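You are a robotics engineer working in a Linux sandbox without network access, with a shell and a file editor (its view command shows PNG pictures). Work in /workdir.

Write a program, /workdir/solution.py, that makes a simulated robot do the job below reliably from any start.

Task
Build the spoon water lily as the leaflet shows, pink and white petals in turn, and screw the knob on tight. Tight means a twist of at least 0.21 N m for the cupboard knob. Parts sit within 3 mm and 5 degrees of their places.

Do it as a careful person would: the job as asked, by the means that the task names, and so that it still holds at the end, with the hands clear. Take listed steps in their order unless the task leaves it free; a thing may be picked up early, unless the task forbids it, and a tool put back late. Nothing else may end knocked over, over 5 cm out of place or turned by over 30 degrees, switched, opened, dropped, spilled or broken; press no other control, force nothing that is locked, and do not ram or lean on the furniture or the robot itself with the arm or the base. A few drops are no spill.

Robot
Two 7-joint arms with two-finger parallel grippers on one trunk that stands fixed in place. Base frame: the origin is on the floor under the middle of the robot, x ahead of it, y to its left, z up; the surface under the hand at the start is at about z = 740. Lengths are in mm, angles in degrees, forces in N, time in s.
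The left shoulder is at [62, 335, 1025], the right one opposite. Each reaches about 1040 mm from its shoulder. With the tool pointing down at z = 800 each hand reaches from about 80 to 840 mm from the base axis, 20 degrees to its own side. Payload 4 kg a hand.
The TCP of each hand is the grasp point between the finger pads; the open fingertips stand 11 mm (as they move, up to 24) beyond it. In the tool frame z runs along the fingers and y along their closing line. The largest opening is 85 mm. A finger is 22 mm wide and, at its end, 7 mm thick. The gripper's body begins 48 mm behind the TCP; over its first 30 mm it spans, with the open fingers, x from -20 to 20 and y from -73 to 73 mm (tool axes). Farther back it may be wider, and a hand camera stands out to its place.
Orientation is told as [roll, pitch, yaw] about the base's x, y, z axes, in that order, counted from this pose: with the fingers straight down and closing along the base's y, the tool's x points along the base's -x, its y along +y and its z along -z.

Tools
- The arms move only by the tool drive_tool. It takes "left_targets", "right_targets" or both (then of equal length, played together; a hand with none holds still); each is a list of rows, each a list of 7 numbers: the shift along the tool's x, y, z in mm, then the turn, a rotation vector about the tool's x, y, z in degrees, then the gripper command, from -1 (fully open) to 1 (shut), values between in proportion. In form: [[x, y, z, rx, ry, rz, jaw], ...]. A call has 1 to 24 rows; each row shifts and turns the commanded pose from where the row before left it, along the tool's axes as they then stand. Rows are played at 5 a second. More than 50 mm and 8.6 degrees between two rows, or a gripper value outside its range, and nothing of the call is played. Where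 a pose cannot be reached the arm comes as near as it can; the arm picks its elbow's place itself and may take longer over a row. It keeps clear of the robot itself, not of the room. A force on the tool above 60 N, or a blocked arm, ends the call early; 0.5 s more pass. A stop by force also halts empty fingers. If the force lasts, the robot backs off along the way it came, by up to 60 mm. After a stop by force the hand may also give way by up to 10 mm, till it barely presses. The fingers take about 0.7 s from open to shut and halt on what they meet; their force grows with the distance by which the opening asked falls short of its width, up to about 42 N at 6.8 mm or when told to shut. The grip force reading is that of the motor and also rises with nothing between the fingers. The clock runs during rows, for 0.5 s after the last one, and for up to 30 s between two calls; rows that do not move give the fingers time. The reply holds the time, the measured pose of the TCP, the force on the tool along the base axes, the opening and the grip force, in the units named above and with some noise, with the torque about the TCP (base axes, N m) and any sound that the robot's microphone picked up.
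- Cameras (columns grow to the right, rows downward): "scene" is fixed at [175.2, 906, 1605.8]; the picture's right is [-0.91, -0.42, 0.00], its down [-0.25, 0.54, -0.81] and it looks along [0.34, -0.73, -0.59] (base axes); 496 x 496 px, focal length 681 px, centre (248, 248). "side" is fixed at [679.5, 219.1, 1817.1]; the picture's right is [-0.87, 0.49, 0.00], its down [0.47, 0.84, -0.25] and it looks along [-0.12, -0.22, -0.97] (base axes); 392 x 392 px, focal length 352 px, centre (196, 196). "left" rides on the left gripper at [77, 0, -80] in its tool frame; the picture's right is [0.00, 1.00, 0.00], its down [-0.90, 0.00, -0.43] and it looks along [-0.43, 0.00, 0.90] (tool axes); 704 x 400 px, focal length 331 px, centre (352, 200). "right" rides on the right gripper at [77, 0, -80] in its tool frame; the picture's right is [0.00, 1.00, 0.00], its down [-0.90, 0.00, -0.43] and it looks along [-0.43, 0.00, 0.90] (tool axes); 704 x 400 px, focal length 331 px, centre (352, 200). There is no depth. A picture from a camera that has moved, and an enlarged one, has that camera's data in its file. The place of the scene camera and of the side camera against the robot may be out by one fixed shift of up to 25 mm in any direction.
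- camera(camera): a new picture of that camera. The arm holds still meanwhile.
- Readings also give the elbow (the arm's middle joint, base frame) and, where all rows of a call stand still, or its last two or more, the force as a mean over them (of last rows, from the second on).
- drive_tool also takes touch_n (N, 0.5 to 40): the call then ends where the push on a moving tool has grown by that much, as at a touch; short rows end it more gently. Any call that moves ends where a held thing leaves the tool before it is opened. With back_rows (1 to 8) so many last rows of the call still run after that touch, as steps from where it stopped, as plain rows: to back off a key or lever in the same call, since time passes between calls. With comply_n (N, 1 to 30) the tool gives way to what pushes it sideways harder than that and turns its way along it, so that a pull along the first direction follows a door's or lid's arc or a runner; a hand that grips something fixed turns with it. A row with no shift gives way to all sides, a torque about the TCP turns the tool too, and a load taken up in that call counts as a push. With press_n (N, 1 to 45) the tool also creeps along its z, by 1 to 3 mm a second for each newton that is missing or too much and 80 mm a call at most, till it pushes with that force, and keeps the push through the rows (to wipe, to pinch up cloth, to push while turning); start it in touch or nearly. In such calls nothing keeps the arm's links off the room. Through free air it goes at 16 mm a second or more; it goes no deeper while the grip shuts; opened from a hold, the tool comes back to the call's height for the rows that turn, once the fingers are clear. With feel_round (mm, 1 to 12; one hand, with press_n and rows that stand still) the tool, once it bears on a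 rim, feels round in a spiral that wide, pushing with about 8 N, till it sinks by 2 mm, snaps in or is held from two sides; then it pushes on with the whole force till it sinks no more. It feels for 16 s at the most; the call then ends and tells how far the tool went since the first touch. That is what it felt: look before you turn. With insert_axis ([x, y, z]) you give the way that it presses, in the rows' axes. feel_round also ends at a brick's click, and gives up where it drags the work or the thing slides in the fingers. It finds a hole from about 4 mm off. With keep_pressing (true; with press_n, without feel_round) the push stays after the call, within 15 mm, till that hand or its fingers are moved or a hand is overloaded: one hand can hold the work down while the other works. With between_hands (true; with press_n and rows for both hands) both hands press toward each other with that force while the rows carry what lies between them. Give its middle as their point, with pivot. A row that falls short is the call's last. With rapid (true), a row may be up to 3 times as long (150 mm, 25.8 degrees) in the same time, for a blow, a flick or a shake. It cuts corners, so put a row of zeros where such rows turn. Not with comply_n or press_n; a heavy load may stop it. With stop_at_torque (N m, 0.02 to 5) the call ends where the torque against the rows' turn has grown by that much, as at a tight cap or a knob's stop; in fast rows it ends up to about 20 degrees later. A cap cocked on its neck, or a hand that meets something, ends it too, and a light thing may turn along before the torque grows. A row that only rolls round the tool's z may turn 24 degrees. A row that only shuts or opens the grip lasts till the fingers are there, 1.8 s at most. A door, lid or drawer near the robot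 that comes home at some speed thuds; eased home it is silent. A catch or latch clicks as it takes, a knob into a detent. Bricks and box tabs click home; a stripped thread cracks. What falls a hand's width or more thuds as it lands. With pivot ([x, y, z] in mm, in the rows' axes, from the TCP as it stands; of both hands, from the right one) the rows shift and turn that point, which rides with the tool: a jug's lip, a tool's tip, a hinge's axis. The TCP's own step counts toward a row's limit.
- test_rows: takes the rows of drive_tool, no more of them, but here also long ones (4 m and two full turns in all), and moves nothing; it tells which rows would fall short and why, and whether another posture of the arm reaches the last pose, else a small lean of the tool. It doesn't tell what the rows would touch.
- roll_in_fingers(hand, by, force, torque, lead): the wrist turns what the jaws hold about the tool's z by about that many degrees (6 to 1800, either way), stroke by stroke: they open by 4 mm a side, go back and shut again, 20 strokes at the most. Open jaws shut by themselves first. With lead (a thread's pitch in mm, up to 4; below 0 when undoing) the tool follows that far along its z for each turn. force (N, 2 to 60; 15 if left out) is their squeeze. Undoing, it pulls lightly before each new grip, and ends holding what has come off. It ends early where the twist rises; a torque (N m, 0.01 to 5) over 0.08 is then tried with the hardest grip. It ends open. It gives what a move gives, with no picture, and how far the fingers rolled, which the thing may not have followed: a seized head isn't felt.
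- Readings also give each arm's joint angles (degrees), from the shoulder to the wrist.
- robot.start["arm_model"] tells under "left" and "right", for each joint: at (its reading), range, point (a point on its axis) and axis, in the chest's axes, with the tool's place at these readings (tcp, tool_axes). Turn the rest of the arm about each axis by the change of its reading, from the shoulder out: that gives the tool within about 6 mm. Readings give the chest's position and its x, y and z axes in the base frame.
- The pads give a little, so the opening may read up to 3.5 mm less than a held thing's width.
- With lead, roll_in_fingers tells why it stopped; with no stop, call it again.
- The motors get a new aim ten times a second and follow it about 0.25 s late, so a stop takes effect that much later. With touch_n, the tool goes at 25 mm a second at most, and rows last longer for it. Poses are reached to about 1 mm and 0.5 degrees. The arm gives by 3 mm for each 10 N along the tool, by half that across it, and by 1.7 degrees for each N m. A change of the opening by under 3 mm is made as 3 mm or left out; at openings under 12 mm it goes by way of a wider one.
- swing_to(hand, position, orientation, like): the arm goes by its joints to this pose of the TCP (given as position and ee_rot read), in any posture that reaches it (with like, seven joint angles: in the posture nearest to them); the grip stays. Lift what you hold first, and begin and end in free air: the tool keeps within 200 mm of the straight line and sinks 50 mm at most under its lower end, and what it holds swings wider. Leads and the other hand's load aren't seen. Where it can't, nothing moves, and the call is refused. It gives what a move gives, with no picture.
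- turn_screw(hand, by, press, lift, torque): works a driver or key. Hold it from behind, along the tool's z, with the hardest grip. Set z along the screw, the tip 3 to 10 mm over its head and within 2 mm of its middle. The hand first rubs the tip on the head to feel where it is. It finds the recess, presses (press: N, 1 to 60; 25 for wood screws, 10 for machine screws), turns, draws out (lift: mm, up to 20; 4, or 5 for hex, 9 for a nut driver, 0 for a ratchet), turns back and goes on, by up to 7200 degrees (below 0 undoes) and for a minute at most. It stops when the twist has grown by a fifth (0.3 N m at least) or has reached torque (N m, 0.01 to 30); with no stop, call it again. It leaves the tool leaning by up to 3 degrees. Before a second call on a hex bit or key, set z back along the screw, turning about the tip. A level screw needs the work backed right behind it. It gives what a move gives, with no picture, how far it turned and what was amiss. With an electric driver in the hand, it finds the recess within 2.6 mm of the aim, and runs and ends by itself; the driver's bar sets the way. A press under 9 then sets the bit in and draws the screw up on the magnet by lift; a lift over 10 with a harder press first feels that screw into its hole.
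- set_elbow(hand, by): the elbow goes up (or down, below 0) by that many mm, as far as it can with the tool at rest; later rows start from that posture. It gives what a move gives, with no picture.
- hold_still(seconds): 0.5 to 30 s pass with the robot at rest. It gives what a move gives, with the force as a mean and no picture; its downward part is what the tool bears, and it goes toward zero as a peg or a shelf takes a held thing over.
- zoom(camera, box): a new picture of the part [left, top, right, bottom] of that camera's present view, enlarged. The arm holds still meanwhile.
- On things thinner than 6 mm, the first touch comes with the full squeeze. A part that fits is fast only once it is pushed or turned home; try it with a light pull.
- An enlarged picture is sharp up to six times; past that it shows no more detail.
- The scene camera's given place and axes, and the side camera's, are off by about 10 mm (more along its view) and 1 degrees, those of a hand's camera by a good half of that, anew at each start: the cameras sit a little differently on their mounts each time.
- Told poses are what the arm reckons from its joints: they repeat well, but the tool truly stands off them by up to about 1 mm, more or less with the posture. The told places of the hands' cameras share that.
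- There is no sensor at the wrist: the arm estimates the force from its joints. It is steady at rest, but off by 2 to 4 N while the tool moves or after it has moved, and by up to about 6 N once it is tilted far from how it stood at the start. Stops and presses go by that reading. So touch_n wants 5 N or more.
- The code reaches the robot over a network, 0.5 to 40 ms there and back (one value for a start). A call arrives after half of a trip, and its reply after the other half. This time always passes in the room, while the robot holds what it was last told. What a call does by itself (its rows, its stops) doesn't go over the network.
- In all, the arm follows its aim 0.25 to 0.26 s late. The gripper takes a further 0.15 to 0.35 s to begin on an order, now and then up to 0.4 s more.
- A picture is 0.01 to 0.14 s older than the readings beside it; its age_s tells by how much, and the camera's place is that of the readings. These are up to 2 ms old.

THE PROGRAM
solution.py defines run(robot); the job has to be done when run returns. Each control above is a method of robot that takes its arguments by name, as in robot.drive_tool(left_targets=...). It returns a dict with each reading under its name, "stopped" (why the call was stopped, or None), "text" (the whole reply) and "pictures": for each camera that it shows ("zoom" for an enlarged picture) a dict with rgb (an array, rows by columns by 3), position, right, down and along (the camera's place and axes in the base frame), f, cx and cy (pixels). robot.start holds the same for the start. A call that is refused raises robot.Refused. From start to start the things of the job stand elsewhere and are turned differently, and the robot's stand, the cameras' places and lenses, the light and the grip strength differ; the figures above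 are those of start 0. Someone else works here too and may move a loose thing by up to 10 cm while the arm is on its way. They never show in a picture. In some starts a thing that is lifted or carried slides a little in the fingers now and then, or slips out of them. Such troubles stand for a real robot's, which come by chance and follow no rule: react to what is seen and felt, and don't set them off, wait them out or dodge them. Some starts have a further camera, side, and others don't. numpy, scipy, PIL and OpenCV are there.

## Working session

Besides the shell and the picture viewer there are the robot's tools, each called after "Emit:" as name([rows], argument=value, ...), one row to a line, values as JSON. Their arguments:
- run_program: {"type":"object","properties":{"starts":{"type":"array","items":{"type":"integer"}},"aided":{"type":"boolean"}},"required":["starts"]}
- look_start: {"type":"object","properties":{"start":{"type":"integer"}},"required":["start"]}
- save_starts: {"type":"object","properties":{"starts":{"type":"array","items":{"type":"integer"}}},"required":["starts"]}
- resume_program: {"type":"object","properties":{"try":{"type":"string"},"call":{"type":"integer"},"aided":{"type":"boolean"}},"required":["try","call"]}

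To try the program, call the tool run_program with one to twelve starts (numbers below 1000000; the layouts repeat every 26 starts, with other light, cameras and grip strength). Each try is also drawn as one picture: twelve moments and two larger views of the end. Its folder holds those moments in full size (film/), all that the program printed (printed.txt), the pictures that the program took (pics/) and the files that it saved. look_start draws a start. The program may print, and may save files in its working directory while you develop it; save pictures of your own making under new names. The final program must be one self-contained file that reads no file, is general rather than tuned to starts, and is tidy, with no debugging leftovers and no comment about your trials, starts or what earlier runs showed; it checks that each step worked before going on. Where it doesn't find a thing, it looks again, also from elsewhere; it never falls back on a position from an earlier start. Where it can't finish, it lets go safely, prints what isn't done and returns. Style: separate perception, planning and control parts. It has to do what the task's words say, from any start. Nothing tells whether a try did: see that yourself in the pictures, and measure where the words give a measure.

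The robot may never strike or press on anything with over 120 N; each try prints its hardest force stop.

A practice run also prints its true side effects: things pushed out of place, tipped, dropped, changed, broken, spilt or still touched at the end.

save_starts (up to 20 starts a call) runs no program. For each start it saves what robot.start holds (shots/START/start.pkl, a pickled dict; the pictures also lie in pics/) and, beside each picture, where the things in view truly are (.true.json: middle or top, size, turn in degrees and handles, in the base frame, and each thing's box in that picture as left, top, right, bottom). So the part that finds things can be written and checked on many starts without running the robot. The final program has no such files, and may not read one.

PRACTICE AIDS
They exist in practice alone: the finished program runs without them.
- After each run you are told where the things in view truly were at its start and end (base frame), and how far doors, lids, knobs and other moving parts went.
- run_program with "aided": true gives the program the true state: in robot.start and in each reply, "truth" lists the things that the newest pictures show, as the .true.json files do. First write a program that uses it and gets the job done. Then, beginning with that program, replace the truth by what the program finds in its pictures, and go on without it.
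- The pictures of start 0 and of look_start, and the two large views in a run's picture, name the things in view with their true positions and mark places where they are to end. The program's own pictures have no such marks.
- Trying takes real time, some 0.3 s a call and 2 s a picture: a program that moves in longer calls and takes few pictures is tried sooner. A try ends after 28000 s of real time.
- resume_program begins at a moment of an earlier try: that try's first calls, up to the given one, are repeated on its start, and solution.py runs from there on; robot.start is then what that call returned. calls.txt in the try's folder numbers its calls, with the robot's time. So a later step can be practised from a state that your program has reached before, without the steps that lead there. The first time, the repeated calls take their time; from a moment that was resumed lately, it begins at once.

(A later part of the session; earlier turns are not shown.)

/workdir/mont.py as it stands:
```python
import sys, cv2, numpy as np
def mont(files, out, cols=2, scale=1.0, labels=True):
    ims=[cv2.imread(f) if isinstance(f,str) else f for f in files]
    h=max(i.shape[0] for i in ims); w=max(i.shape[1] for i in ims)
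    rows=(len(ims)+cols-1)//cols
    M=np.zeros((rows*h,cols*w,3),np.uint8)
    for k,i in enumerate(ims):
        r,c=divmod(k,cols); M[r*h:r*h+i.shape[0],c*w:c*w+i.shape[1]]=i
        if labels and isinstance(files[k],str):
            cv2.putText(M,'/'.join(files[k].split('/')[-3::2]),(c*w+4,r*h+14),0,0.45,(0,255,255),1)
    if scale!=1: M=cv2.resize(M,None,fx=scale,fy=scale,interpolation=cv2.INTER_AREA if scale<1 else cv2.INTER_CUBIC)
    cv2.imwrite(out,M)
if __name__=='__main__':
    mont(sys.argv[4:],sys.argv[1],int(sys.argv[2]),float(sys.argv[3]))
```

Emit:
run_program(starts=[152,153,154,155,156,157,158,159,160,161,162,167])

```text
start 152: the program ran to its end; ended at 2071 s after 1407 calls; force stops 0; side effects: none; picture: runs/053_start152/film.png
truly, at the start (base frame, mm): lily stand middle [620.0, 2.0, 795.0], turned -93.0 degrees; tart tin middle [412.0, -213.0, 748.0], turned 140.0 degrees; large hub middle [395.0, -379.0, 756.0], turned -140.0 degrees; soup spoon middle [709.0, 386.0, 743.0], turned 39.0 degrees; soup spoon middle [361.0, 157.0, 743.0], turned 87.0 degrees; soup spoon middle [467.0, -70.0, 743.0], turned 179.0 degrees; soup spoon middle [439.0, 331.0, 743.0], turned 23.0 degrees; soup spoon middle [497.0, 194.0, 743.0], turned -114.0 degrees; soup spoon middle [746.0, 291.0, 743.0], turned -28.0 degrees; soup spoon middle [375.0, -8.0, 743.0], turned 14.0 degrees; soup spoon middle [576.0, 112.0, 743.0], turned 1.0 degrees; small hub middle [879.0, -342.0, 761.0], turned -75.0 degrees; teaspoon middle [717.0, 39.0, 742.0], turned 79.0 degrees; teaspoon middle [722.0, -410.0, 742.0], turned 148.0 degrees; teaspoon middle [686.0, -282.0, 760.0], turned 8.0 degrees; teaspoon middle [584.0, -221.0, 742.0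], turned 102.0 degrees
truly, at the end (base frame, mm): lily stand middle [620.0, 2.0, 795.0], turned -94.0 degrees; tart tin middle [621.0, 1.0, 770.0], turned 154.0 degrees; large hub middle [620.0, 2.0, 780.0], turned 178.0 degrees; soup spoon middle [667.0, -50.0, 787.0], turned -47.0 degrees; soup spoon middle [551.0, 5.0, 787.0], turned 178.0 degrees; soup spoon middle [570.0, -46.0, 787.0], turned -137.0 degrees; soup spoon middle [623.0, 71.0, 787.0], turned 88.0 degrees; soup spoon middle [573.0, 53.0, 787.0], turned 133.0 degrees; soup spoon middle [690.0, -1.0, 787.0], turned -2.0 degrees; soup spoon middle [672.0, 48.0, 787.0], turned 43.0 degrees; soup spoon middle [618.0, -68.0, 787.0], turned -92.0 degrees; small hub middle [620.0, 2.0, 818.0], turned -107.0 degrees; teaspoon middle [634.0, 49.0, 817.0], turned 73.0 degrees; teaspoon middle [588.0, 38.0, 817.0], turned 133.0 degrees; teaspoon middle [653.0, -34.0, 817.0], turned -47.0 degrees; teaspoon middle [606.0, -44.0, 817.0], turned -107.0 degrees
[720] Trying again: there is less room round the teaspoon than it seemed.
[923] Trying again: a move was stopped: stopped in row 4 (right hand): the held thing left the tool; the commanded p
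[1404] The lily is built, and its knob is tightened with about 0.29 N m.

start 153: the program ran to its end; ended at 1759 s after 1135 calls; force stops 0; side effects: none; picture: runs/053_start153/film.png
truly, at the start (base frame, mm): lily stand middle [389.0, 67.0, 795.0], turned 58.0 degrees; tart tin middle [488.0, -168.0, 748.0], turned -108.0 degrees; large hub middle [483.0, -309.0, 756.0], turned -99.0 degrees; soup spoon middle [479.0, 203.0, 743.0], turned 12.0 degrees; soup spoon middle [626.0, 568.0, 743.0], turned -113.0 degrees; soup spoon middle [418.0, 384.0, 743.0], turned -125.0 degrees; soup spoon middle [557.0, -8.0, 743.0], turned 84.0 degrees; soup spoon middle [733.0, 471.0, 743.0], turned 61.0 degrees; soup spoon middle [607.0, 381.0, 763.0], turned -20.0 degrees; soup spoon middle [805.0, 314.0, 743.0], turned 78.0 degrees; soup spoon middle [701.0, 232.0, 743.0], turned 63.0 degrees; small hub middle [818.0, -313.0, 761.0], turned -121.0 degrees; teaspoon middle [750.0, -60.0, 742.0], turned -172.0 degrees; teaspoon middle [452.0, -66.0, 742.0], turned 15.0 degrees; teaspoon middle [732.0, -16.0, 742.0], turned 92.0 degrees; teaspoon middle [633.0, 10.0, 742.0], turned 105.0 degrees
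truly, at the end (base frame, mm): lily stand middle [389.0, 67.0, 795.0], turned 58.0 degrees; tart tin middle [389.0, 66.0, 770.0], turned -109.0 degrees; large hub middle [389.0, 66.0, 780.0], turned -135.0 degrees; soup spoon middle [438.0, 115.0, 787.0], turned 45.0 degrees; soup spoon middle [390.0, -3.0, 787.0], turned -90.0 degrees; soup spoon middle [438.0, 17.0, 787.0], turned -45.0 degrees; soup spoon middle [459.0, 66.0, 787.0], turned 0.0 degrees; soup spoon middle [341.0, 16.0, 787.0], turned -135.0 degrees; soup spoon middle [389.0, 136.0, 787.0], turned 90.0 degrees; soup spoon middle [340.0, 115.0, 787.0], turned 135.0 degrees; soup spoon middle [320.0, 65.0, 787.0], turned -180.0 degrees; small hub middle [389.0, 66.0, 818.0], turned -135.0 degrees; teaspoon middle [423.0, 101.0, 817.0], turned 45.0 degrees; teaspoon middle [376.0, 114.0, 817.0], turned 105.0 degrees; teaspoon middle [341.0, 79.0, 817.0], turned 165.0 degrees; teaspoon middle [354.0, 32.0, 817.0], turned -135.0 degrees
[1134] The lily is built, and its knob is tightened with about 0.31 N m.

start 154: the program ran to its end; ended at 2067 s after 1359 calls; force stops 0; side effects: none; picture: runs/053_start154/film.png
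truly, at the start (base frame, mm): lily stand middle [649.0, 18.0, 795.0], turned -128.0 degrees; tart tin middle [465.0, -212.0, 748.0], turned 92.0 degrees; large hub middle [571.0, -484.0, 756.0], turned 173.0 degrees; soup spoon middle [421.0, 373.0, 743.0], turned -1.0 degrees; soup spoon middle [894.0, 327.0, 743.0], turned 50.0 degrees; soup spoon middle [537.0, 27.0, 743.0], turned 180.0 degrees; soup spoon middle [730.0, 296.0, 743.0], turned 25.0 degrees; soup spoon middle [812.0, 442.0, 743.0], turned -145.0 degrees; soup spoon middle [449.0, 223.0, 743.0], turned -62.0 degrees; soup spoon middle [728.0, 199.0, 743.0], turned -96.0 degrees; soup spoon middle [509.0, 88.0, 743.0], turned 178.0 degrees; small hub middle [895.0, -277.0, 761.0], turned -165.0 degrees; teaspoon middle [638.0, -383.0, 742.0], turned 16.0 degrees; teaspoon middle [448.0, -129.0, 742.0], turned 123.0 degrees; teaspoon middle [658.0, -98.0, 742.0], turned 2.0 degrees; teaspoon middle [575.0, -217.0, 742.0], turned -104.0 degrees
truly, at the end (base frame, mm): lily stand middle [649.0, 18.0, 795.0], turned -128.0 degrees; tart tin middle [649.0, 18.0, 770.0], turned 101.0 degrees; large hub middle [649.0, 19.0, 780.0], turned -105.0 degrees; soup spoon middle [589.0, -16.0, 787.0], turned -150.0 degrees; soup spoon middle [582.0, 37.0, 787.0], turned 165.0 degrees; soup spoon middle [684.0, -41.0, 787.0], turned -60.0 degrees; soup spoon middle [716.0, 1.0, 787.0], turned -15.0 degrees; soup spoon middle [709.0, 54.0, 787.0], turned 30.0 degrees; soup spoon middle [666.0, 86.0, 787.0], turned 75.0 degrees; soup spoon middle [614.0, 79.0, 787.0], turned 120.0 degrees; soup spoon middle [631.0, -48.0, 787.0], turned -105.0 degrees; small hub middle [649.0, 18.0, 818.0], turned -89.0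 degrees; teaspoon middle [649.0, -30.0, 817.0], turned -89.0 degrees; teaspoon middle [607.0, -7.0, 817.0], turned -149.0 degrees; teaspoon middle [606.0, 42.0, 817.0], turned 151.0 degrees; teaspoon middle [691.0, 43.0, 817.0], turned 31.0 degrees
[318] Trying again: a swing was stopped: stopped (right hand): the held thing left the tool; the commanded pose is n
[527] Trying again: the pink spoon is no longer where it was.
[684] Trying again: there is less room round the pink spoon than it seemed.
[979] Trying again: the teaspoon has slipped out.
[981] Trying again: a move was stopped: stopped in row 1 (left hand): the held thing left the tool; the commanded po
[1107] Trying again: the teaspoon has slipped out.
[1109] Trying again: a move was stopped: stopped in row 1 (right hand): the held thing left the tool; the commanded p
[1356] The lily is built, and its knob is tightened with about 0.28 N m.

start 155: the program ran to its end; ended at 2375 s after 1723 calls; force stops 0; side effects: none; picture: runs/053_start155/film.png
truly, at the start (base frame, mm): lily stand middle [593.0, -8.0, 795.0], turned -177.0 degrees; tart tin middle [380.0, -110.0, 748.0], turned -69.0 degrees; large hub middle [454.0, -316.0, 756.0], turned 22.0 degrees; soup spoon middle [467.0, 97.0, 743.0], turned -101.0 degrees; soup spoon middle [380.0, 184.0, 743.0], turned -93.0 degrees; soup spoon middle [733.0, 30.0, 743.0], turned -137.0 degrees; soup spoon middle [610.0, 123.0, 761.0], turned 93.0 degrees; soup spoon middle [790.0, 343.0, 743.0], turned -145.0 degrees; soup spoon middle [464.0, 406.0, 743.0], turned -145.0 degrees; soup spoon middle [746.0, 110.0, 743.0], turned 129.0 degrees; soup spoon middle [454.0, 292.0, 743.0], turned -168.0 degrees; small hub middle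 [671.0, -419.0, 761.0], turned 46.0 degrees; teaspoon middle [777.0, -424.0, 742.0], turned 109.0 degrees; teaspoon middle [657.0, -112.0, 742.0], turned -13.0 degrees; teaspoon middle [546.0, -212.0, 742.0], turned 18.0 degrees; teaspoon middle [613.0, -126.0, 742.0], turned 162.0 degrees
truly, at the end (base frame, mm): lily stand middle [593.0, -8.0, 795.0], turned -177.0 degrees; tart tin middle [594.0, -8.0, 770.0], turned -42.0 degrees; large hub middle [594.0, -8.0, 780.0], turned -120.0 degrees; soup spoon middle [534.0, 27.0, 787.0], turned 150.0 degrees; soup spoon middle [577.0, 59.0, 787.0], turned 105.0 degrees; soup spoon middle [653.0, -44.0, 787.0], turned -30.0 degrees; soup spoon middle [612.0, -76.0, 787.0], turned -75.0 degrees; soup spoon middle [559.0, -69.0, 787.0], turned -120.0 degrees; soup spoon middle [527.0, -26.0, 787.0], turned -165.0 degrees; soup spoon middle [629.0, 51.0, 787.0], turned 60.0 degrees; soup spoon middle [661.0, 8.0, 787.0], turned 15.0 degrees; small hub middle [593.0, -9.0, 818.0], turned 28.0 degrees; teaspoon middle [595.0, 40.0, 817.0], turned 88.0 degrees; teaspoon middle [636.0, 14.0, 817.0], turned 28.0 degrees; teaspoon middle [592.0, -58.0, 817.0], turned -92.0 degrees; teaspoon middle [635.0, -35.0, 817.0], turned -32.0 degrees
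[213] Trying again: a swing was stopped: stopped (left hand): the held thing left the tool; the commanded pose is no
[816] Trying again: a move was stopped: stopped in row 3 (right hand): the held thing left the tool; the commanded p
[818] Trying again: a move was stopped: stopped in row 1 (right hand): the held thing left the tool; the commanded p
[1217] Trying again: the knob has slid in the fingers.
[1333] Trying again: the knob has slid in the fingers.
[1473] Trying again: the knob is no longer where it was.
[1566] Trying again: the knob has slid in the fingers.
[1720] Stopped: a step keeps failing. Not built in: knob.

start 156: the program ran to its end; ended at 1336 s after 960 calls; force stops 0; side effects: none; picture: runs/053_start156/film.png
truly, at the start (base frame, mm): lily stand middle [654.0, -133.0, 795.0], turned -77.0 degrees; tart tin middle [396.0, -260.0, 748.0], turned -119.0 degrees; large hub middle [503.0, -536.0, 756.0], turned 174.0 degrees; soup spoon middle [414.0, 233.0, 743.0], turned -74.0 degrees; soup spoon middle [589.0, 327.0, 743.0], turned -172.0 degrees; soup spoon middle [501.0, -61.0, 743.0], turned -147.0 degrees; soup spoon middle [524.0, 128.0, 743.0], turned -85.0 degrees; soup spoon middle [662.0, 211.0, 763.0], turned -110.0 degrees; soup spoon middle [759.0, 260.0, 743.0], turned 110.0 degrees; soup spoon middle [822.0, 147.0, 743.0], turned 163.0 degrees; soup spoon middle [736.0, 2.0, 743.0], turned 116.0 degrees; small hub middle [479.0, -406.0, 761.0], turned -51.0 degrees; teaspoon middle [729.0, -423.0, 760.0], turned -156.0 degrees; teaspoon middle [721.0, -294.0, 760.0], turned -86.0 degrees; teaspoon middle [868.0, -415.0, 742.0], turned 50.0 degrees; teaspoon middle [768.0, -370.0, 742.0], turned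 12.0 degrees
truly, at the end (base frame, mm): lily stand middle [654.0, -133.0, 795.0], turned -77.0 degrees; tart tin middle [654.0, -134.0, 770.0], turned -126.0 degrees; large hub middle [654.0, -133.0, 780.0], turned -14.0 degrees; soup spoon middle [587.0, -116.0, 787.0], turned 166.0 degrees; soup spoon middle [594.0, -168.0, 787.0], turned -149.0 degrees; soup spoon middle [636.0, -200.0, 787.0], turned -104.0 degrees; soup spoon middle [714.0, -98.0, 787.0], turned 31.0 degrees; soup spoon middle [721.0, -151.0, 787.0], turned -14.0 degrees; soup spoon middle [690.0, -193.0, 787.0], turned -59.0 degrees; soup spoon middle [843.0, 121.0, 744.0], turned 141.0 degrees; soup spoon middle [619.0, -73.0, 787.0], turned 121.0 degrees; small hub middle [479.0, -406.0, 761.0], turned -51.0 degrees; teaspoon middle [729.0, -423.0, 760.0], turned -156.0 degrees; teaspoon middle [721.0, -294.0, 760.0], turned -86.0 degrees; teaspoon middle [768.0, -370.0, 742.0], turned 12.0 degrees; teaspoon middle [614.0, -549.0, 742.0], turned 1.0 degrees
[179] Trying again: a move was stopped: stopped in row 4 (right hand): the held thing left the tool; the commanded p
[430] Trying again: the pink spoon lies otherwise than it seemed.
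[488] Trying again: the pink spoon lies otherwise than it seemed.
[497] Trying again: the pink spoon lies otherwise than it seemed.
[659] Trying again: a move was stopped: stopped in row 3 (right hand): the held thing left the tool; the commanded p
[736] Trying again: a move was stopped: stopped in row 3 (left hand): the held thing left the tool; the commanded po
[755] Trying again: the white spoon can't be taken as it seems to lie.
[772] Trying again: the white spoon can't be taken as it seems to lie.
[789] Trying again: the white spoon can't be taken as it seems to lie.
[806] Trying again: the white spoon can't be taken as it seems to lie.
[822] Trying again: the white spoon can't be taken as it seems to lie.
[838] Trying again: the white spoon can't be taken as it seems to lie.
[855] Trying again: the white spoon can't be taken as it seems to lie.
[872] Trying again: the white spoon can't be taken as it seems to lie.
[889] Trying again: the white spoon can't be taken as it seems to lie.
[906] Trying again: the white spoon can't be taken as it seems to lie.
[923] Trying again: the white spoon can't be taken as it seems to lie.
[940] Trying again: the white spoon can't be taken as it seems to lie.
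[957] Trying again: the white spoon can't be taken as it seems to lie.
[958] Stopped: a step keeps failing. Not built in: white spoon, small hub, teaspoon, disc, knob.

start 157: the program ran to its end; ended at 1986 s after 1279 calls; force stops 0; side effects: none; picture: runs/053_start157/film.png
truly, at the start (base frame, mm): lily stand middle [668.0, -66.0, 795.0], turned 82.0 degrees; tart tin middle [544.0, -219.0, 748.0], turned -93.0 degrees; large hub middle [381.0, -159.0, 756.0], turned 94.0 degrees; soup spoon middle [442.0, 81.0, 743.0], turned -51.0 degrees; soup spoon middle [460.0, 168.0, 743.0], turned -156.0 degrees; soup spoon middle [508.0, -36.0, 743.0], turned 177.0 degrees; soup spoon middle [634.0, 187.0, 763.0], turned -167.0 degrees; soup spoon middle [696.0, 311.0, 743.0], turned 75.0 degrees; soup spoon middle [884.0, 259.0, 743.0], turned -152.0 degrees; soup spoon middle [650.0, 456.0, 743.0], turned -166.0 degrees; soup spoon middle [712.0, 57.0, 743.0], turned 130.0 degrees; small hub middle [557.0, -384.0, 761.0], turned -110.0 degrees; teaspoon middle [656.0, -166.0, 742.0], turned -58.0 degrees; teaspoon middle [568.0, -456.0, 742.0], turned -175.0 degrees; teaspoon middle [769.0, -411.0, 742.0], turned -166.0 degrees; teaspoon middle [337.0, -343.0, 742.0], turned 70.0 degrees
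truly, at the end (base frame, mm): lily stand middle [668.0, -66.0, 795.0], turned 81.0 degrees; tart tin middle [669.0, -66.0, 770.0], turned -79.0 degrees; large hub middle [668.0, -65.0, 780.0], turned 90.0 degrees; soup spoon middle [717.0, -115.0, 787.0], turned -45.0 degrees; soup spoon middle [737.0, -66.0, 787.0], turned 0.0 degrees; soup spoon middle [717.0, -17.0, 787.0], turned 45.0 degrees; soup spoon middle [598.0, -65.0, 787.0], turned 180.0 degrees; soup spoon middle [619.0, -16.0, 787.0], turned 135.0 degrees; soup spoon middle [667.0, 4.0, 787.0], turned 90.0 degrees; soup spoon middle [619.0, -115.0, 787.0], turned -135.0 degrees; soup spoon middle [668.0, -135.0, 787.0], turned -90.0 degrees; small hub middle [668.0, -66.0, 818.0], turned -166.0 degrees; teaspoon middle [635.0, -31.0, 817.0], turned 134.0 degrees; teaspoon middle [621.0, -78.0, 817.0], turned -166.0 degrees; teaspoon middle [682.0, -19.0, 817.0], turned 74.0 degrees; teaspoon middle [656.0, -113.0, 817.0], turned -106.0 degrees
[378] Trying again: there is less room round the pink spoon than it seemed.
[658] Trying again: there is less room round the pink spoon than it seemed.
[1277] The lily is built, and its knob is tightened with about 0.31 N m.

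start 158: the program ran to its end; ended at 1699 s after 1428 calls; force stops 0; side effects: sl high spoon2 on the floor; picture: runs/053_start158/film.png
truly, at the start (base frame, mm): lily stand middle [659.0, -71.0, 795.0], turned -118.0 degrees; tart tin middle [523.0, -287.0, 748.0], turned -90.0 degrees; large hub middle [697.0, -465.0, 756.0], turned 25.0 degrees; soup spoon middle [605.0, 354.0, 743.0], turned -7.0 degrees; soup spoon middle [781.0, 223.0, 743.0], turned -26.0 degrees; soup spoon middle [698.0, 305.0, 743.0], turned -89.0 degrees; soup spoon middle [693.0, 61.0, 743.0], turned 68.0 degrees; soup spoon middle [833.0, 289.0, 743.0], turned 61.0 degrees; soup spoon middle [344.0, 362.0, 743.0], turned -61.0 degrees; soup spoon middle [648.0, 182.0, 767.0], turned -8.0 degrees; soup spoon middle [461.0, 92.0, 743.0], turned -148.0 degrees; small hub middle [551.0, -419.0, 761.0], turned 43.0 degrees; teaspoon middle [369.0, 17.0, 742.0], turned -82.0 degrees; teaspoon middle [479.0, -132.0, 742.0], turned 132.0 degrees; teaspoon middle [710.0, -213.0, 760.0], turned -106.0 degrees; teaspoon middle [926.0, -341.0, 742.0], turned -126.0 degrees
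truly, at the end (base frame, mm): lily stand middle [659.0, -71.0, 795.0], turned -118.0 degrees; tart tin middle [658.0, -72.0, 770.0], turned -78.0 degrees; large hub middle [659.0, -71.0, 780.0], turned -1.0 degrees; soup spoon middle [659.0, -140.0, 787.0], turned -91.0 degrees; soup spoon middle [709.0, -22.0, 787.0], turned 44.0 degrees; soup spoon middle [660.0, -2.0, 787.0], turned 89.0 degrees; soup spoon middle [708.0, -121.0, 787.0], turned -46.0 degrees; soup spoon middle [729.0, -71.0, 787.0], turned -1.0 degrees; soup spoon middle [611.0, -21.0, 787.0], turned 134.0 degrees; soup spoon middle [590.0, -70.0, 787.0], turned 179.0 degrees; soup spoon middle [610.0, -119.0, 787.0], turned -136.0 degrees; small hub middle [658.0, -71.0, 818.0], turned 151.0 degrees; teaspoon middle [369.0, 17.0, 742.0], turned -82.0 degrees; teaspoon middle [479.0, -132.0, 742.0], turned 132.0 degrees; teaspoon middle [719.0, -616.0, 2.0], turned 93.0 degrees; teaspoon middle [926.0, -341.0, 742.0], turned -126.0 degrees
[288] Trying again: a swing was stopped: stopped (right hand): the held thing left the tool; the commanded pose is n
[567] Trying again: a move was stopped: stopped in row 3 (left hand): the held thing left the tool; the commanded po
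[1426] Stopped: a teaspoon is nowhere to be seen. Not built in: teaspoon, disc, knob.

start 159: the program ran to its end; ended at 1862 s after 1215 calls; force stops 0; side effects: none; picture: runs/053_start159/film.png
truly, at the start (base frame, mm): lily stand middle [387.0, 89.0, 795.0], turned -146.0 degrees; tart tin middle [452.0, -273.0, 748.0], turned -110.0 degrees; large hub middle [481.0, -502.0, 756.0], turned 8.0 degrees; soup spoon middle [397.0, 357.0, 743.0], turned -73.0 degrees; soup spoon middle [715.0, 1.0, 743.0], turned 177.0 degrees; soup spoon middle [446.0, 227.0, 743.0], turned 5.0 degrees; soup spoon middle [774.0, 233.0, 743.0], turned 66.0 degrees; soup spoon middle [660.0, 295.0, 761.0], turned -101.0 degrees; soup spoon middle [682.0, 205.0, 767.0], turned 0.0 degrees; soup spoon middle [557.0, 247.0, 743.0], turned -81.0 degrees; soup spoon middle [653.0, -102.0, 743.0], turned -51.0 degrees; small hub middle [694.0, -457.0, 761.0], turned 68.0 degrees; teaspoon middle [565.0, -146.0, 742.0], turned -98.0 degrees; teaspoon middle [669.0, -365.0, 760.0], turned 131.0 degrees; teaspoon middle [290.0, -311.0, 742.0], turned -45.0 degrees; teaspoon middle [635.0, -443.0, 742.0], turned -171.0 degrees
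truly, at the end (base frame, mm): lily stand middle [387.0, 89.0, 795.0], turned -146.0 degrees; tart tin middle [387.0, 89.0, 770.0], turned -109.0 degrees; large hub middle [387.0, 90.0, 780.0], turned -1.0 degrees; soup spoon middle [385.0, 21.0, 787.0], turned -91.0 degrees; soup spoon middle [435.0, 40.0, 787.0], turned -46.0 degrees; soup spoon middle [318.0, 91.0, 787.0], turned 179.0 degrees; soup spoon middle [337.0, 42.0, 787.0], turned -136.0 degrees; soup spoon middle [389.0, 159.0, 787.0], turned 89.0 degrees; soup spoon middle [437.0, 138.0, 787.0], turned 44.0 degrees; soup spoon middle [457.0, 89.0, 787.0], turned -1.0 degrees; soup spoon middle [339.0, 140.0, 787.0], turned 134.0 degrees; small hub middle [386.0, 90.0, 818.0], turned 57.0 degrees; teaspoon middle [365.0, 133.0, 817.0], turned 117.0 degrees; teaspoon middle [413.0, 130.0, 817.0], turned 57.0 degrees; teaspoon middle [338.0, 93.0, 817.0], turned 177.0 degrees; teaspoon middle [435.0, 87.0, 817.0], turned -3.0 degrees
[370] Trying again: the white spoon is no longer where it was.
[779] Trying again: a move was stopped: stopped in row 3 (right hand): the held thing left the tool; the commanded p
[1213] The lily is built, and its knob is tightened with about 0.39 N m.

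start 160: the program ran to its end; ended at 2192 s after 1423 calls; force stops 0; side effects: none; picture: runs/053_start160/film.png
truly, at the start (base frame, mm): lily stand middle [579.0, -7.0, 795.0], turned 80.0 degrees; tart tin middle [447.0, -316.0, 748.0], turned 88.0 degrees; large hub middle [503.0, -469.0, 756.0], turned -171.0 degrees; soup spoon middle [605.0, 303.0, 767.0], turned 173.0 degrees; soup spoon middle [377.0, 258.0, 743.0], turned 48.0 degrees; soup spoon middle [402.0, -43.0, 743.0], turned -137.0 degrees; soup spoon middle [569.0, 190.0, 743.0], turned 64.0 degrees; soup spoon middle [767.0, 318.0, 743.0], turned 13.0 degrees; soup spoon middle [526.0, 100.0, 743.0], turned 174.0 degrees; soup spoon middle [795.0, 258.0, 743.0], turned -37.0 degrees; soup spoon middle [622.0, 441.0, 743.0], turned -126.0 degrees; small hub middle [749.0, -467.0, 761.0], turned -134.0 degrees; teaspoon middle [584.0, -336.0, 750.0], turned -77.0 degrees; teaspoon middle [708.0, -11.0, 742.0], turned 94.0 degrees; teaspoon middle [520.0, -179.0, 742.0], turned -12.0 degrees; teaspoon middle [665.0, -158.0, 742.0], turned -47.0 degrees
truly, at the end (base frame, mm): lily stand middle [579.0, -7.0, 795.0], turned 80.0 degrees; tart tin middle [580.0, -7.0, 770.0], turned 91.0 degrees; large hub middle [580.0, -7.0, 780.0], turned -179.0 degrees; soup spoon middle [649.0, -6.0, 787.0], turned 1.0 degrees; soup spoon middle [532.0, -57.0, 787.0], turned -134.0 degrees; soup spoon middle [579.0, 63.0, 787.0], turned 91.0 degrees; soup spoon middle [530.0, 41.0, 787.0], turned 136.0 degrees; soup spoon middle [510.0, -8.0, 787.0], turned -179.0 degrees; soup spoon middle [630.0, -55.0, 787.0], turned -44.0 degrees; soup spoon middle [581.0, -76.0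, 787.0], turned -89.0 degrees; soup spoon middle [628.0, 43.0, 787.0], turned 46.0 degrees; small hub middle [580.0, -7.0, 818.0], turned -27.0 degrees; teaspoon middle [539.0, -35.0, 817.0], turned -147.0 degrees; teaspoon middle [624.0, -29.0, 817.0], turned -27.0 degrees; teaspoon middle [536.0, 14.0, 817.0], turned 153.0 degrees; teaspoon middle [583.0, -56.0, 817.0], turned -87.0 degrees
[1421] The lily is built, and its knob is tightened with about 0.33 N m.

start 161: the program ran to its end; ended at 2148 s after 1477 calls; force stops 0; side effects: none; picture: runs/053_start161/film.png
truly, at the start (base frame, mm): lily stand middle [675.0, 0.0, 795.0], turned -90.0 degrees; tart tin middle [582.0, -219.0, 748.0], turned -90.0 degrees; large hub middle [507.0, -406.0, 756.0], turned -160.0 degrees; soup spoon middle [836.0, 322.0, 743.0], turned 16.0 degrees; soup spoon middle [563.0, 308.0, 743.0], turned -18.0 degrees; soup spoon middle [488.0, 72.0, 743.0], turned -82.0 degrees; soup spoon middle [552.0, 139.0, 743.0], turned -167.0 degrees; soup spoon middle [713.0, 517.0, 743.0], turned -129.0 degrees; soup spoon middle [454.0, 279.0, 743.0], turned -45.0 degrees; soup spoon middle [793.0, 213.0, 743.0], turned -150.0 degrees; soup spoon middle [730.0, 121.0, 743.0], turned -4.0 degrees; small hub middle [715.0, -449.0, 761.0], turned 133.0 degrees; teaspoon middle [581.0, 65.0, 742.0], turned -118.0 degrees; teaspoon middle [445.0, -181.0, 742.0], turned -139.0 degrees; teaspoon middle [757.0, 15.0, 742.0], turned -29.0 degrees; teaspoon middle [785.0, -303.0, 760.0], turned -127.0 degrees
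truly, at the end (base frame, mm): lily stand middle [655.0, -12.0, 795.0], turned -91.0 degrees; tart tin middle [655.0, -13.0, 770.0], turned -110.0 degrees; large hub middle [655.0, -12.0, 780.0], turned 177.0 degrees; soup spoon middle [724.0, -15.0, 787.0], turned -3.0 degrees; soup spoon middle [604.0, -59.0, 787.0], turned -138.0 degrees; soup spoon middle [652.0, -81.0, 787.0], turned -93.0 degrees; soup spoon middle [701.0, -63.0, 787.0], turned -48.0 degrees; soup spoon middle [657.0, 58.0, 787.0], turned 87.0 degrees; soup spoon middle [706.0, 35.0, 787.0], turned 42.0 degrees; soup spoon middle [585.0, -8.0, 787.0], turned 177.0 degrees; soup spoon middle [608.0, 40.0, 787.0], turned 132.0 degrees; small hub middle [654.0, -13.0, 818.0], turned -4.0 degrees; teaspoon middle [606.0, -9.0, 817.0], turned 176.0 degrees; teaspoon middle [628.0, -54.0, 817.0], turned -124.0 degrees; teaspoon middle [676.0, -57.0, 817.0], turned -64.0 degrees; teaspoon middle [703.0, -16.0, 817.0], turned -4.0 degrees
[207] Trying again: the large hub is no longer where it was.
[421] Trying again: the teaspoon lies otherwise than it seemed.
[437] Trying again: there is less room round the teaspoon than it seemed.
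[1140] Trying again: a move was stopped: stopped in row 4 (left hand): the held thing left the tool; the commanded po
[1474] The lily is built, and its knob is tightened with about 0.29 N m.

start 162: the program ran to its end; ended at 1852 s after 1225 calls; force stops 0; side effects: none; picture: runs/053_start162/film.png
truly, at the start (base frame, mm): lily stand middle [622.0, 75.0, 795.0], turned -106.0 degrees; tart tin middle [520.0, -130.0, 748.0], turned 127.0 degrees; large hub middle [401.0, -381.0, 756.0], turned 82.0 degrees; soup spoon middle [400.0, 213.0, 743.0], turned 65.0 degrees; soup spoon middle [549.0, 337.0, 743.0], turned -129.0 degrees; soup spoon middle [777.0, 358.0, 743.0], turned -133.0 degrees; soup spoon middle [563.0, 505.0, 743.0], turned -179.0 degrees; soup spoon middle [682.0, 415.0, 767.0], turned 0.0 degrees; soup spoon middle [609.0, 195.0, 744.0], turned -6.0 degrees; soup spoon middle [453.0, 398.0, 743.0], turned 169.0 degrees; soup spoon middle [701.0, 546.0, 743.0], turned -101.0 degrees; small hub middle [606.0, -447.0, 761.0], turned -10.0 degrees; teaspoon middle [440.0, 95.0, 742.0], turned 144.0 degrees; teaspoon middle [715.0, -76.0, 742.0], turned 154.0 degrees; teaspoon middle [839.0, -236.0, 742.0], turned -22.0 degrees; teaspoon middle [631.0, -108.0, 742.0], turned 87.0 degrees
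truly, at the end (base frame, mm): lily stand middle [622.0, 75.0, 795.0], turned -106.0 degrees; tart tin middle [623.0, 75.0, 770.0], turned 127.0 degrees; large hub middle [621.0, 75.0, 780.0], turned 165.0 degrees; soup spoon middle [555.0, 94.0, 787.0], turned 165.0 degrees; soup spoon middle [656.0, 15.0, 787.0], turned -60.0 degrees; soup spoon middle [640.0, 142.0, 787.0], turned 75.0 degrees; soup spoon middle [587.0, 136.0, 787.0], turned 120.0 degrees; soup spoon middle [688.0, 57.0, 787.0], turned -15.0 degrees; soup spoon middle [682.0, 109.0, 787.0], turned 30.0 degrees; soup spoon middle [603.0, 8.0, 787.0], turned -105.0 degrees; soup spoon middle [561.0, 40.0, 787.0], turned -150.0 degrees; small hub middle [622.0, 76.0, 818.0], turned -108.0 degrees; teaspoon middle [637.0, 122.0, 817.0], turned 72.0 degrees; teaspoon middle [590.0, 112.0, 817.0], turned 132.0 degrees; teaspoon middle [655.0, 40.0, 817.0], turned -48.0 degrees; teaspoon middle [670.0, 86.0, 817.0], turned 12.0 degrees
[135] Trying again: a move was stopped: stopped in row 4 (left hand): the held thing left the tool; the commanded po
[550] Trying again: a swing was stopped: stopped (left hand): the held thing left the tool; the commanded pose is no
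[628] Trying again: a move was stopped: stopped in row 3 (left hand): the held thing left the tool; the commanded po
[1219] The lily is built, and its knob is tightened with about 0.29 N m.

start 167: the program ran to its end; ended at 1316 s after 1036 calls; force stops 0; side effects: none; picture: runs/053_start167/film.png
truly, at the start (base frame, mm): lily stand middle [746.0, 124.0, 795.0], turned 2.0 degrees; tart tin middle [600.0, -129.0, 748.0], turned 9.0 degrees; large hub middle [416.0, -200.0, 756.0], turned 19.0 degrees; soup spoon middle [510.0, 283.0, 743.0], turned -90.0 degrees; soup spoon middle [648.0, 141.0, 743.0], turned -89.0 degrees; soup spoon middle [546.0, 50.0, 743.0], turned 123.0 degrees; soup spoon middle [522.0, 392.0, 743.0], turned 129.0 degrees; soup spoon middle [778.0, 574.0, 743.0], turned -131.0 degrees; soup spoon middle [530.0, 160.0, 743.0], turned 177.0 degrees; soup spoon middle [588.0, 480.0, 743.0], turned 56.0 degrees; soup spoon middle [732.0, 235.0, 767.0], turned 0.0 degrees; small hub middle [852.0, -400.0, 761.0], turned 164.0 degrees; teaspoon middle [639.0, -306.0, 742.0], turned -34.0 degrees; teaspoon middle [712.0, -178.0, 760.0], turned -42.0 degrees; teaspoon middle [513.0, -40.0, 742.0], turned 33.0 degrees; teaspoon middle [754.0, 34.0, 742.0], turned -122.0 degrees
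truly, at the end (base frame, mm): lily stand middle [708.0, 147.0, 795.0], turned 2.0 degrees; tart tin middle [707.0, 146.0, 770.0], turned 28.0 degrees; large hub middle [693.0, 52.0, 763.0], turned 176.0 degrees; soup spoon middle [738.0, -2.0, 762.0], turned -48.0 degrees; soup spoon middle [421.0, 31.0, 743.0], turned 0.0 degrees; soup spoon middle [370.0, 141.0, 743.0], turned 0.0 degrees; soup spoon middle [522.0, 392.0, 743.0], turned 129.0 degrees; soup spoon middle [778.0, 574.0, 743.0], turned -131.0 degrees; soup spoon middle [530.0, 160.0, 743.0], turned 177.0 degrees; soup spoon middle [646.0, 102.0, 776.0], turned 131.0 degrees; soup spoon middle [511.0, -170.0, 743.0], turned 44.0 degrees; small hub middle [852.0, -400.0, 761.0], turned 164.0 degrees; teaspoon middle [639.0, -306.0, 742.0], turned -34.0 degrees; teaspoon middle [712.0, -178.0, 760.0], turned -42.0 degrees; teaspoon middle [513.0, -40.0, 742.0], turned 33.0 degrees; teaspoon middle [520.0, 50.0, 742.0], turned 45.0 degrees
[319] Trying again: a swing was stopped: stopped (right hand): the held thing left the tool; the commanded pose is n
[555] Trying again: the lily is nowhere to be seen.
[589] Trying again: the lily is nowhere to be seen.
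[600] Trying again: the large hub is not where it was.
[637] Trying again: the pink spoon does not go in.
[824] Trying again: the lily is nowhere to be seen.
[857] Trying again: the lily is nowhere to be seen.
[890] Trying again: the lily is nowhere to be seen.
[923] Trying again: the lily is nowhere to be seen.
[956] Trying again: the lily is nowhere to be seen.
[989] Trying again: the lily is nowhere to be seen.
[1022] Trying again: the lily is nowhere to be seen.
[1023] Stopped: a step keeps failing. Not built in: pink spoon, white spoon, small hub, teaspoon, disc, knob.
```

```bash
cd /workdir; python lg.py -b runs/053_start167 | cut -c1-190 | head -70
```

```text
== runs/053_start167
     111 168s survey missing [] cpu77
111 l pink (648,184) t23 p5 l28 CLEAR w10 sN c0.1 ch.81[-1.4,0.1,0.2|-0.2,3.9,-0.4]
159 l stand (746,124) t0 p-5 l10 DRAG w6 sN c1.3
     187 303s find_lily d=[-0.21 0.87 1.31] r=[-0. -0.2 1.3] score 0.83 n173 
     202 312s drag pull [-38.97 22.5 0. ] moved {'stand': array([-38.4, 22.4, 0. ])} 
     319 call swing_to {} stopped: stopped (right hand): the held thing left the tool {'heard': 'thud'} [602.3, -79.1, 941.6] [-1.0, 2.0, 0.7] 0.0 [-0.43, -0.06, 0.04]
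     319 480s PRINT Trying again: a swing was stopped: stopped (right hand): the held thing left the tool; the commanded pose is now the measured one.
     360 530s REFUSED swing_to it found no way there; nothing moved from [ 8.6 50.6 0.6 38.8 0. 87.5 -8. ] [709.3 234.6 986.1] {'position': array([ 514.67, -176.9 , 981.66]), 'orientation': 
474 l pink (489,-190) t23 p5 l28 s0 c0.4 ch.70[-1.9,0.1,0.0|0.1,1.0,-0.1] T ch.62[2.2,-0.2,-2.0|-0.4,-3.2,-0.1] find_lily!.29 measure_base!.29
     555 774s PRINT Trying again: the lily is nowhere to be seen. find_lily!.27 measure_base!.27
     589 801s PRINT Trying again: the lily is nowhere to be seen.
     600 810s find_lily d=[-68.33 54.53 -8.52] r=[-0.5 -0.2 57.5] score 0.51 n476  measure_base!.51
     600 810s PRINT Trying again: the large hub is not where it was. me.45[-0.1,4.2,-3.4|-0.1,0.0,-2.0] ch.77[-2.0,0.2,2.0|0.3,3.1,0.1] me.50[0.3,-0.3,-0.7|-0.0,0.0,-0.3] T ch.62[1.7,-0.3,-2
     627 call drive_tool {'press_n': 8, 'feel_round': 3} stopped: None {'the left tool went since the first touch': [-3.5, 2.8, -6.4]} [693.9, 95.9, 803.9] [-3.9, -1.2, 9.0] 10.0 [-0.3, 0.01
     636 call drive_tool {'press_n': 8, 'feel_round': 3} stopped: None {'the left tool went since the first touch': [2.2, 0.7, -2.9]} [698.7, 93.4, 803.8] [-1.8, -0.7, 6.3] 10.0 [0.14, 0.02,
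     637 890s PRINT Trying again: the pink spoon does not go in. ch.53[-1.2,-0.2,1.3|-0.7,1.9,0.5]
664 r white (569,13) t23 p5 l28 CLEAR w10 sN c0.1 ch.63[-1.9,-0.1,0.2|-0.6,1.1,0.1]
769 l white (327,140) t24 p5 l29 s1 c0.4 find_lily!.24 measure_base!.24
     824 1144s PRINT Trying again: the lily is nowhere to be seen. find_lily!.23 measure_base!.23
     857 1169s PRINT Trying again: the lily is nowhere to be seen. find_lily!.23 measure_base!.23
     890 1194s PRINT Trying again: the lily is nowhere to be seen. find_lily!.23 measure_base!.23
     923 1218s PRINT Trying again: the lily is nowhere to be seen. find_lily!.22 measure_base!.22
     956 1243s PRINT Trying again: the lily is nowhere to be seen. find_lily!.23 measure_base!.23
     989 1268s PRINT Trying again: the lily is nowhere to be seen. find_lily!.22 measure_base!.22
     1022 1293s PRINT Trying again: the lily is nowhere to be seen.
     1023 1295s PRINT Stopped: a step keeps failing. Not built in: pink spoon, white spoon, small hub, teaspoon, disc, knob. ch.82[-1.5,-0.0,0.9|-0.2,4.5,-0.5]
```

View /workdir/runs/053_start167/film.png

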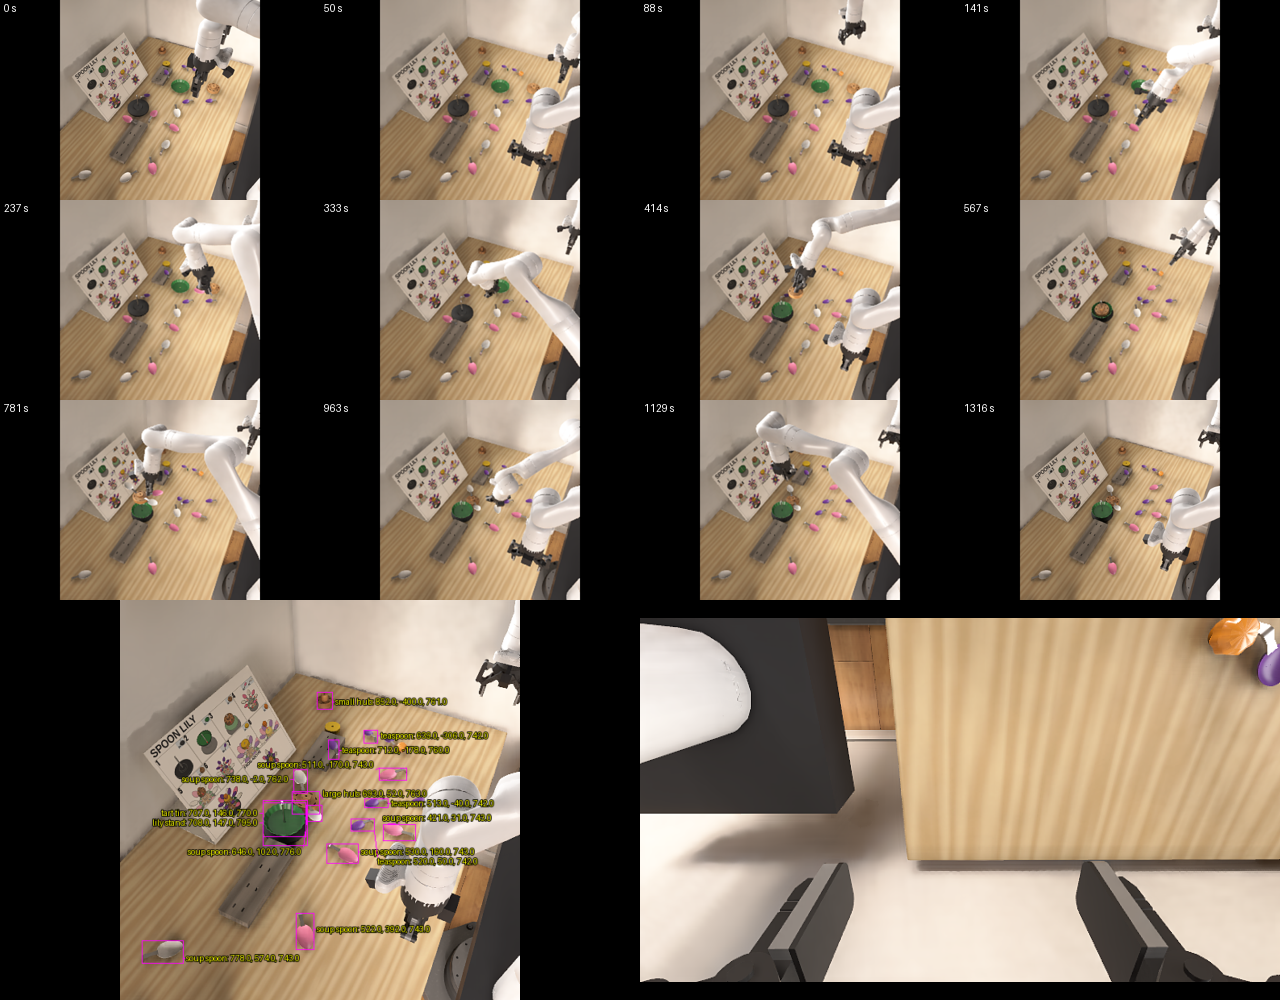

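```bash
cd /workdir; awk -F'[][ ]' '$2>=275 && $2<=556' runs/053_start167/log.txt | cut -c1-210; ls runs/053_start167/film
```

```text
[276 416s]    check_hold d=[ 0.3  -0.17  0.57] r=[-0.  -0.5 -0.1] score 0.77 n349 
[280 420s]    check_hold d=[ 0.02 -0.17  0.29] r=[-0.3  0.1 -0. ] score 0.79 n347 
[286 431s]    insert slot None lean 20 d=[-0.1  -0.71 -1.32] r=[-0.3 -0.1  0.1] F=[-3.1, -0.8, 4.6]  
[289 435s]    let_go [708.  147.5 764.6] yaw120.1 tilt0.3  
[291 436s]    confirm d=[ 0.16 -0.68 -0.49] r=[-0.2 -0.3  0. ] score 0.83 n320 
[291 436s] TAKE right teaspoon [773.4  60.4 740.5] yaw-121.7 tilt27.6 pitch5 roll-0 w8 lean33 CLEAR slot None cost 0.1
[305 460s]    close_in d=[-0.55 -2.79  0.29] r=[-5.2  0.9 -0.7] score 0.81 n336 
[315 471s]    check_hold d=[ 0.2  -0.25  0.08] r=[-1.3  0.4 -0.3] score 0.81 n117 
[315 471s]    take width 7.9  
[319 478s]    call swing_to {} stopped: stopped (right hand): the held thing left the tool {'heard': 'thud'} [602.3, -79.1, 941.6] [-1.0, 2.0, 0.7] 0.0 [-0.43, -0.06, 0.04]
[319 480s] PRINT Trying again: a swing was stopped: stopped (right hand): the held thing left the tool; the commanded pose is now the measured one.
[319 480s]    at right [ 14.  48.  -2.  56. -17.  82. -51.] [602. -79. 942.] open 0.0
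[336 492s]    review +teaspoon [534.1  -3.1 740.6] yaw-54.4 tilt29.8 s0.83
[336 492s]    look_over [624. -94. 750.] []  cpu3
[336 492s] TAKE left pink spoon [691.6 236.  748. ] yaw0.0 tilt2.9 pitch-0 roll-0 w10 lean3 CLEAR slot None cost 0.7
[351 520s]    close_in d=[ 0.38 -0.83  2.24] r=[-0.8  0.2  0. ] score 0.74 n402 
[358 528s]    check_hold d=[ 0.33 -0.32 -0.55] r=[-1.  -0.4 -0.5] score 0.77 n165 
[358 528s]    take width 10.0  
[360 530s]    REFUSED swing_to it found no way there; nothing moved from [ 8.6 50.6  0.6 38.8  0.  87.5 -8. ] [709.3 234.6 986.1] {'position': array([ 514.67, -176.9 ,  981.66]), 'orientation': array([   5.69, 
[366 542s]    check_hold d=[-0.17  0.11 -0.97] r=[ 0.  -0.2 -0.1] score 0.81 n165 
[371 549s]    let_go [ 490.  -189.9  743.6] yaw44.9 tilt25.0  
[389 561s]    review +pink spoon [ 489.4 -190.4  740.2] yaw45.0 tilt23.1 s0.81
[389 561s]    look_over [ 533. -147.  752.] []  cpu3
[389 561s] TAKE left white spoon [563.4 444.1 740.2] yaw55.6 tilt21.4 pitch5 roll-0 w10 lean26 direct slot 7 cost 0.4
[400 588s]    close_in d=[-0.69 -0.38  0.3 ] r=[ 0.   1.4 -0. ] score 0.79 n235 
[410 599s]    check_hold d=[ 0.17 -0.46  0.07] r=[-0.1 -0.   0.5] score 0.76 n38 
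[410 599s]    take width 10.0  
[414 607s]    measure_base d=[-0.67 -0.19  0.22] r=[0. 0. 0.] score 0.83 n435 
[416 608s]    check_hold d=[ 0.07  0.12 -0.11] r=[ 0.3 -0.1 -0.1] score 0.75 n38 
[420 613s]    check_hold d=[-0.3  -0.    0.28] r=[-0.1  0.4 -0.1] score 0.77 n38 
[422 614s]    measure_base d=[-0.01 -0.12 -0.39] r=[ 0.   0.  -0.1] score 0.84 n410 
[429 624s]    insert slot 7 lean 5 d=[ 0.34 -0.09 -0.73] r=[-0.1  0.2 -0. ] F=[-1.6, 1.1, 5.4]  
[432 628s]    let_go [715.9 176.1 769. ] yaw74.9 tilt0.2  
[434 629s]    confirm d=[-1.44  0.51  1.27] r=[0.5 2.6 0. ] score 0.80 n85 
[434 629s] TAKE left white spoon [509.5 326.4 740.2] yaw-90.6 tilt22.8 pitch5 roll-0 w10 lean28 direct slot 3 cost 0.4
[447 655s]    close_in d=[0.07 0.18 0.23] r=[ 0.9 -0.4  0.4] score 0.81 n257 
[453 661s]    check_hold d=[0.12 0.14 0.2 ] r=[-0.1  0.1 -0.2] score 0.76 n41 
[453 661s]    take width 10.0  
[458 668s]    measure_base d=[0.63 0.11 0.24] r=[ 0.   0.  -0.1] score 0.83 n397 
[460 670s]    check_hold d=[ 0.02 -0.06 -0.09] r=[-0.1 -0.1  0. ] score 0.78 n42 
[464 674s]    check_hold d=[-0.3   0.01  0.31] r=[0.  0.4 0. ] score 0.78 n42 
[466 676s]    measure_base d=[-0.33 -0.19 -0.2 ] r=[-0. -0. -0.] score 0.83 n375 
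[469 680s]    insert slot 3 lean 4 d=[ 0.1   0.64 -0.72] r=[0.  0.3 0.4] F=[-2.2, 1.3, 4.8]  
[472 684s]    let_go [700.6 117.9 769. ] yaw-104.8 tilt0.2  
[474 685s]    confirm d=[-1.31  0.62  0.93] r=[0.3 2.5 0.2] score 0.80 n82 
[474 685s] TAKE left pink spoon [ 489.4 -190.4  740.2] yaw45.0 tilt23.1 pitch5 roll-0 w10 lean28 direct slot 0 cost 0.4
[488 713s]    close_in d=[-0.42 -0.43  0.77] r=[-0.1 -0.1 -0. ] score 0.81 n244 
[498 724s]    check_hold d=[ 0.17  0.08 -0.05] r=[ 0.1 -0.1 -0.1] score 0.76 n37 
[498 724s]    take width 10.0  
[504 732s]    measure_base d=[-0.3   0.35  0.37] r=[-0.   0.   0.2] score 0.83 n356 
[506 733s]    check_hold d=[-1.91  0.06  0.04] r=[ 0.1  1.  -0.1] score 0.70 n41 
[510 738s]    check_hold d=[-0.23  0.02  0.2 ] r=[ 0.   0.3 -0. ] score 0.77 n42 
[512 739s]    measure_base d=[ 0.12 -0.03 -0.36] r=[-0.  0.  0.] score 0.84 n338 
[519 746s]    call drive_tool {'touch_n': 7} stopped: stopped in row 8 (left hand): touch {} [687.7, 181.6, 815.1] [-0.5, -1.0, -0.8] 10.0 [0.01, -0.25, -0.09]
[522 752s]    check_hold d=[ 2.17 -0.24 -2.01] r=[-0.4 -3.2 -0.1] score 0.62 n42 
[555 774s]    find_lily FAIL score 0.29 n475 [725.8 107.7 764.9] yaw143.6 tilt0.2
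[555 774s]    measure_base FAIL score 0.29 n475 [725.8 107.7 764.9] yaw143.6 tilt0.2
[555 774s] PRINT Trying again: the lily is nowhere to be seen.
[555 774s]    at left [31. 52.  1. 31. 16. 95. 16.] [ 669.   71. 1034.] open 10.0
00_0s.png
01_50s.png
02_88s.png
03_141s.png
04_237s.png
05_333s.png
06_414s.png
07_567s.png
08_781s.png
09_963s.png
10_1129s.png
11_1316s.png
```

```bash
cd /workdir; ls runs/053_start167/ | grep 'fit_05[0-2]'; sed -n 508,526p runs/053_start167/calls.txt; cd runs/053_start167; python ../../mont.py /workdir/v/m.png 2 1 fit_0498* fit_0510* fit_0512* fit_0522*; ls pics | sed -n '/^05[12]/p'
```

```text
fit_0504_measure_base.jpg
fit_0506_check_hold.jpg
fit_0510_check_hold.jpg
fit_0512_measure_base.jpg
fit_0522_check_hold.jpg
508 737.2 s drive_tool
509 738.2 s hold_still
510 738.2 s zoom
511 739.3 s hold_still
512 739.3 s zoom
513 740.8 s drive_tool
514 741.9 s drive_tool
515 743.0 s drive_tool
516 744.1 s drive_tool
517 745.3 s drive_tool
518 746.4 s drive_tool
519 748.7 s drive_tool
520 751.0 s drive_tool
521 752.0 s hold_still
522 752.0 s zoom
523 753.1 s hold_still
524 753.1 s zoom
525 754.5 s drive_tool
526 755.2 s drive_tool
051_zoom.json
051_zoom.png
052_zoom.json
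052_zoom.png
```

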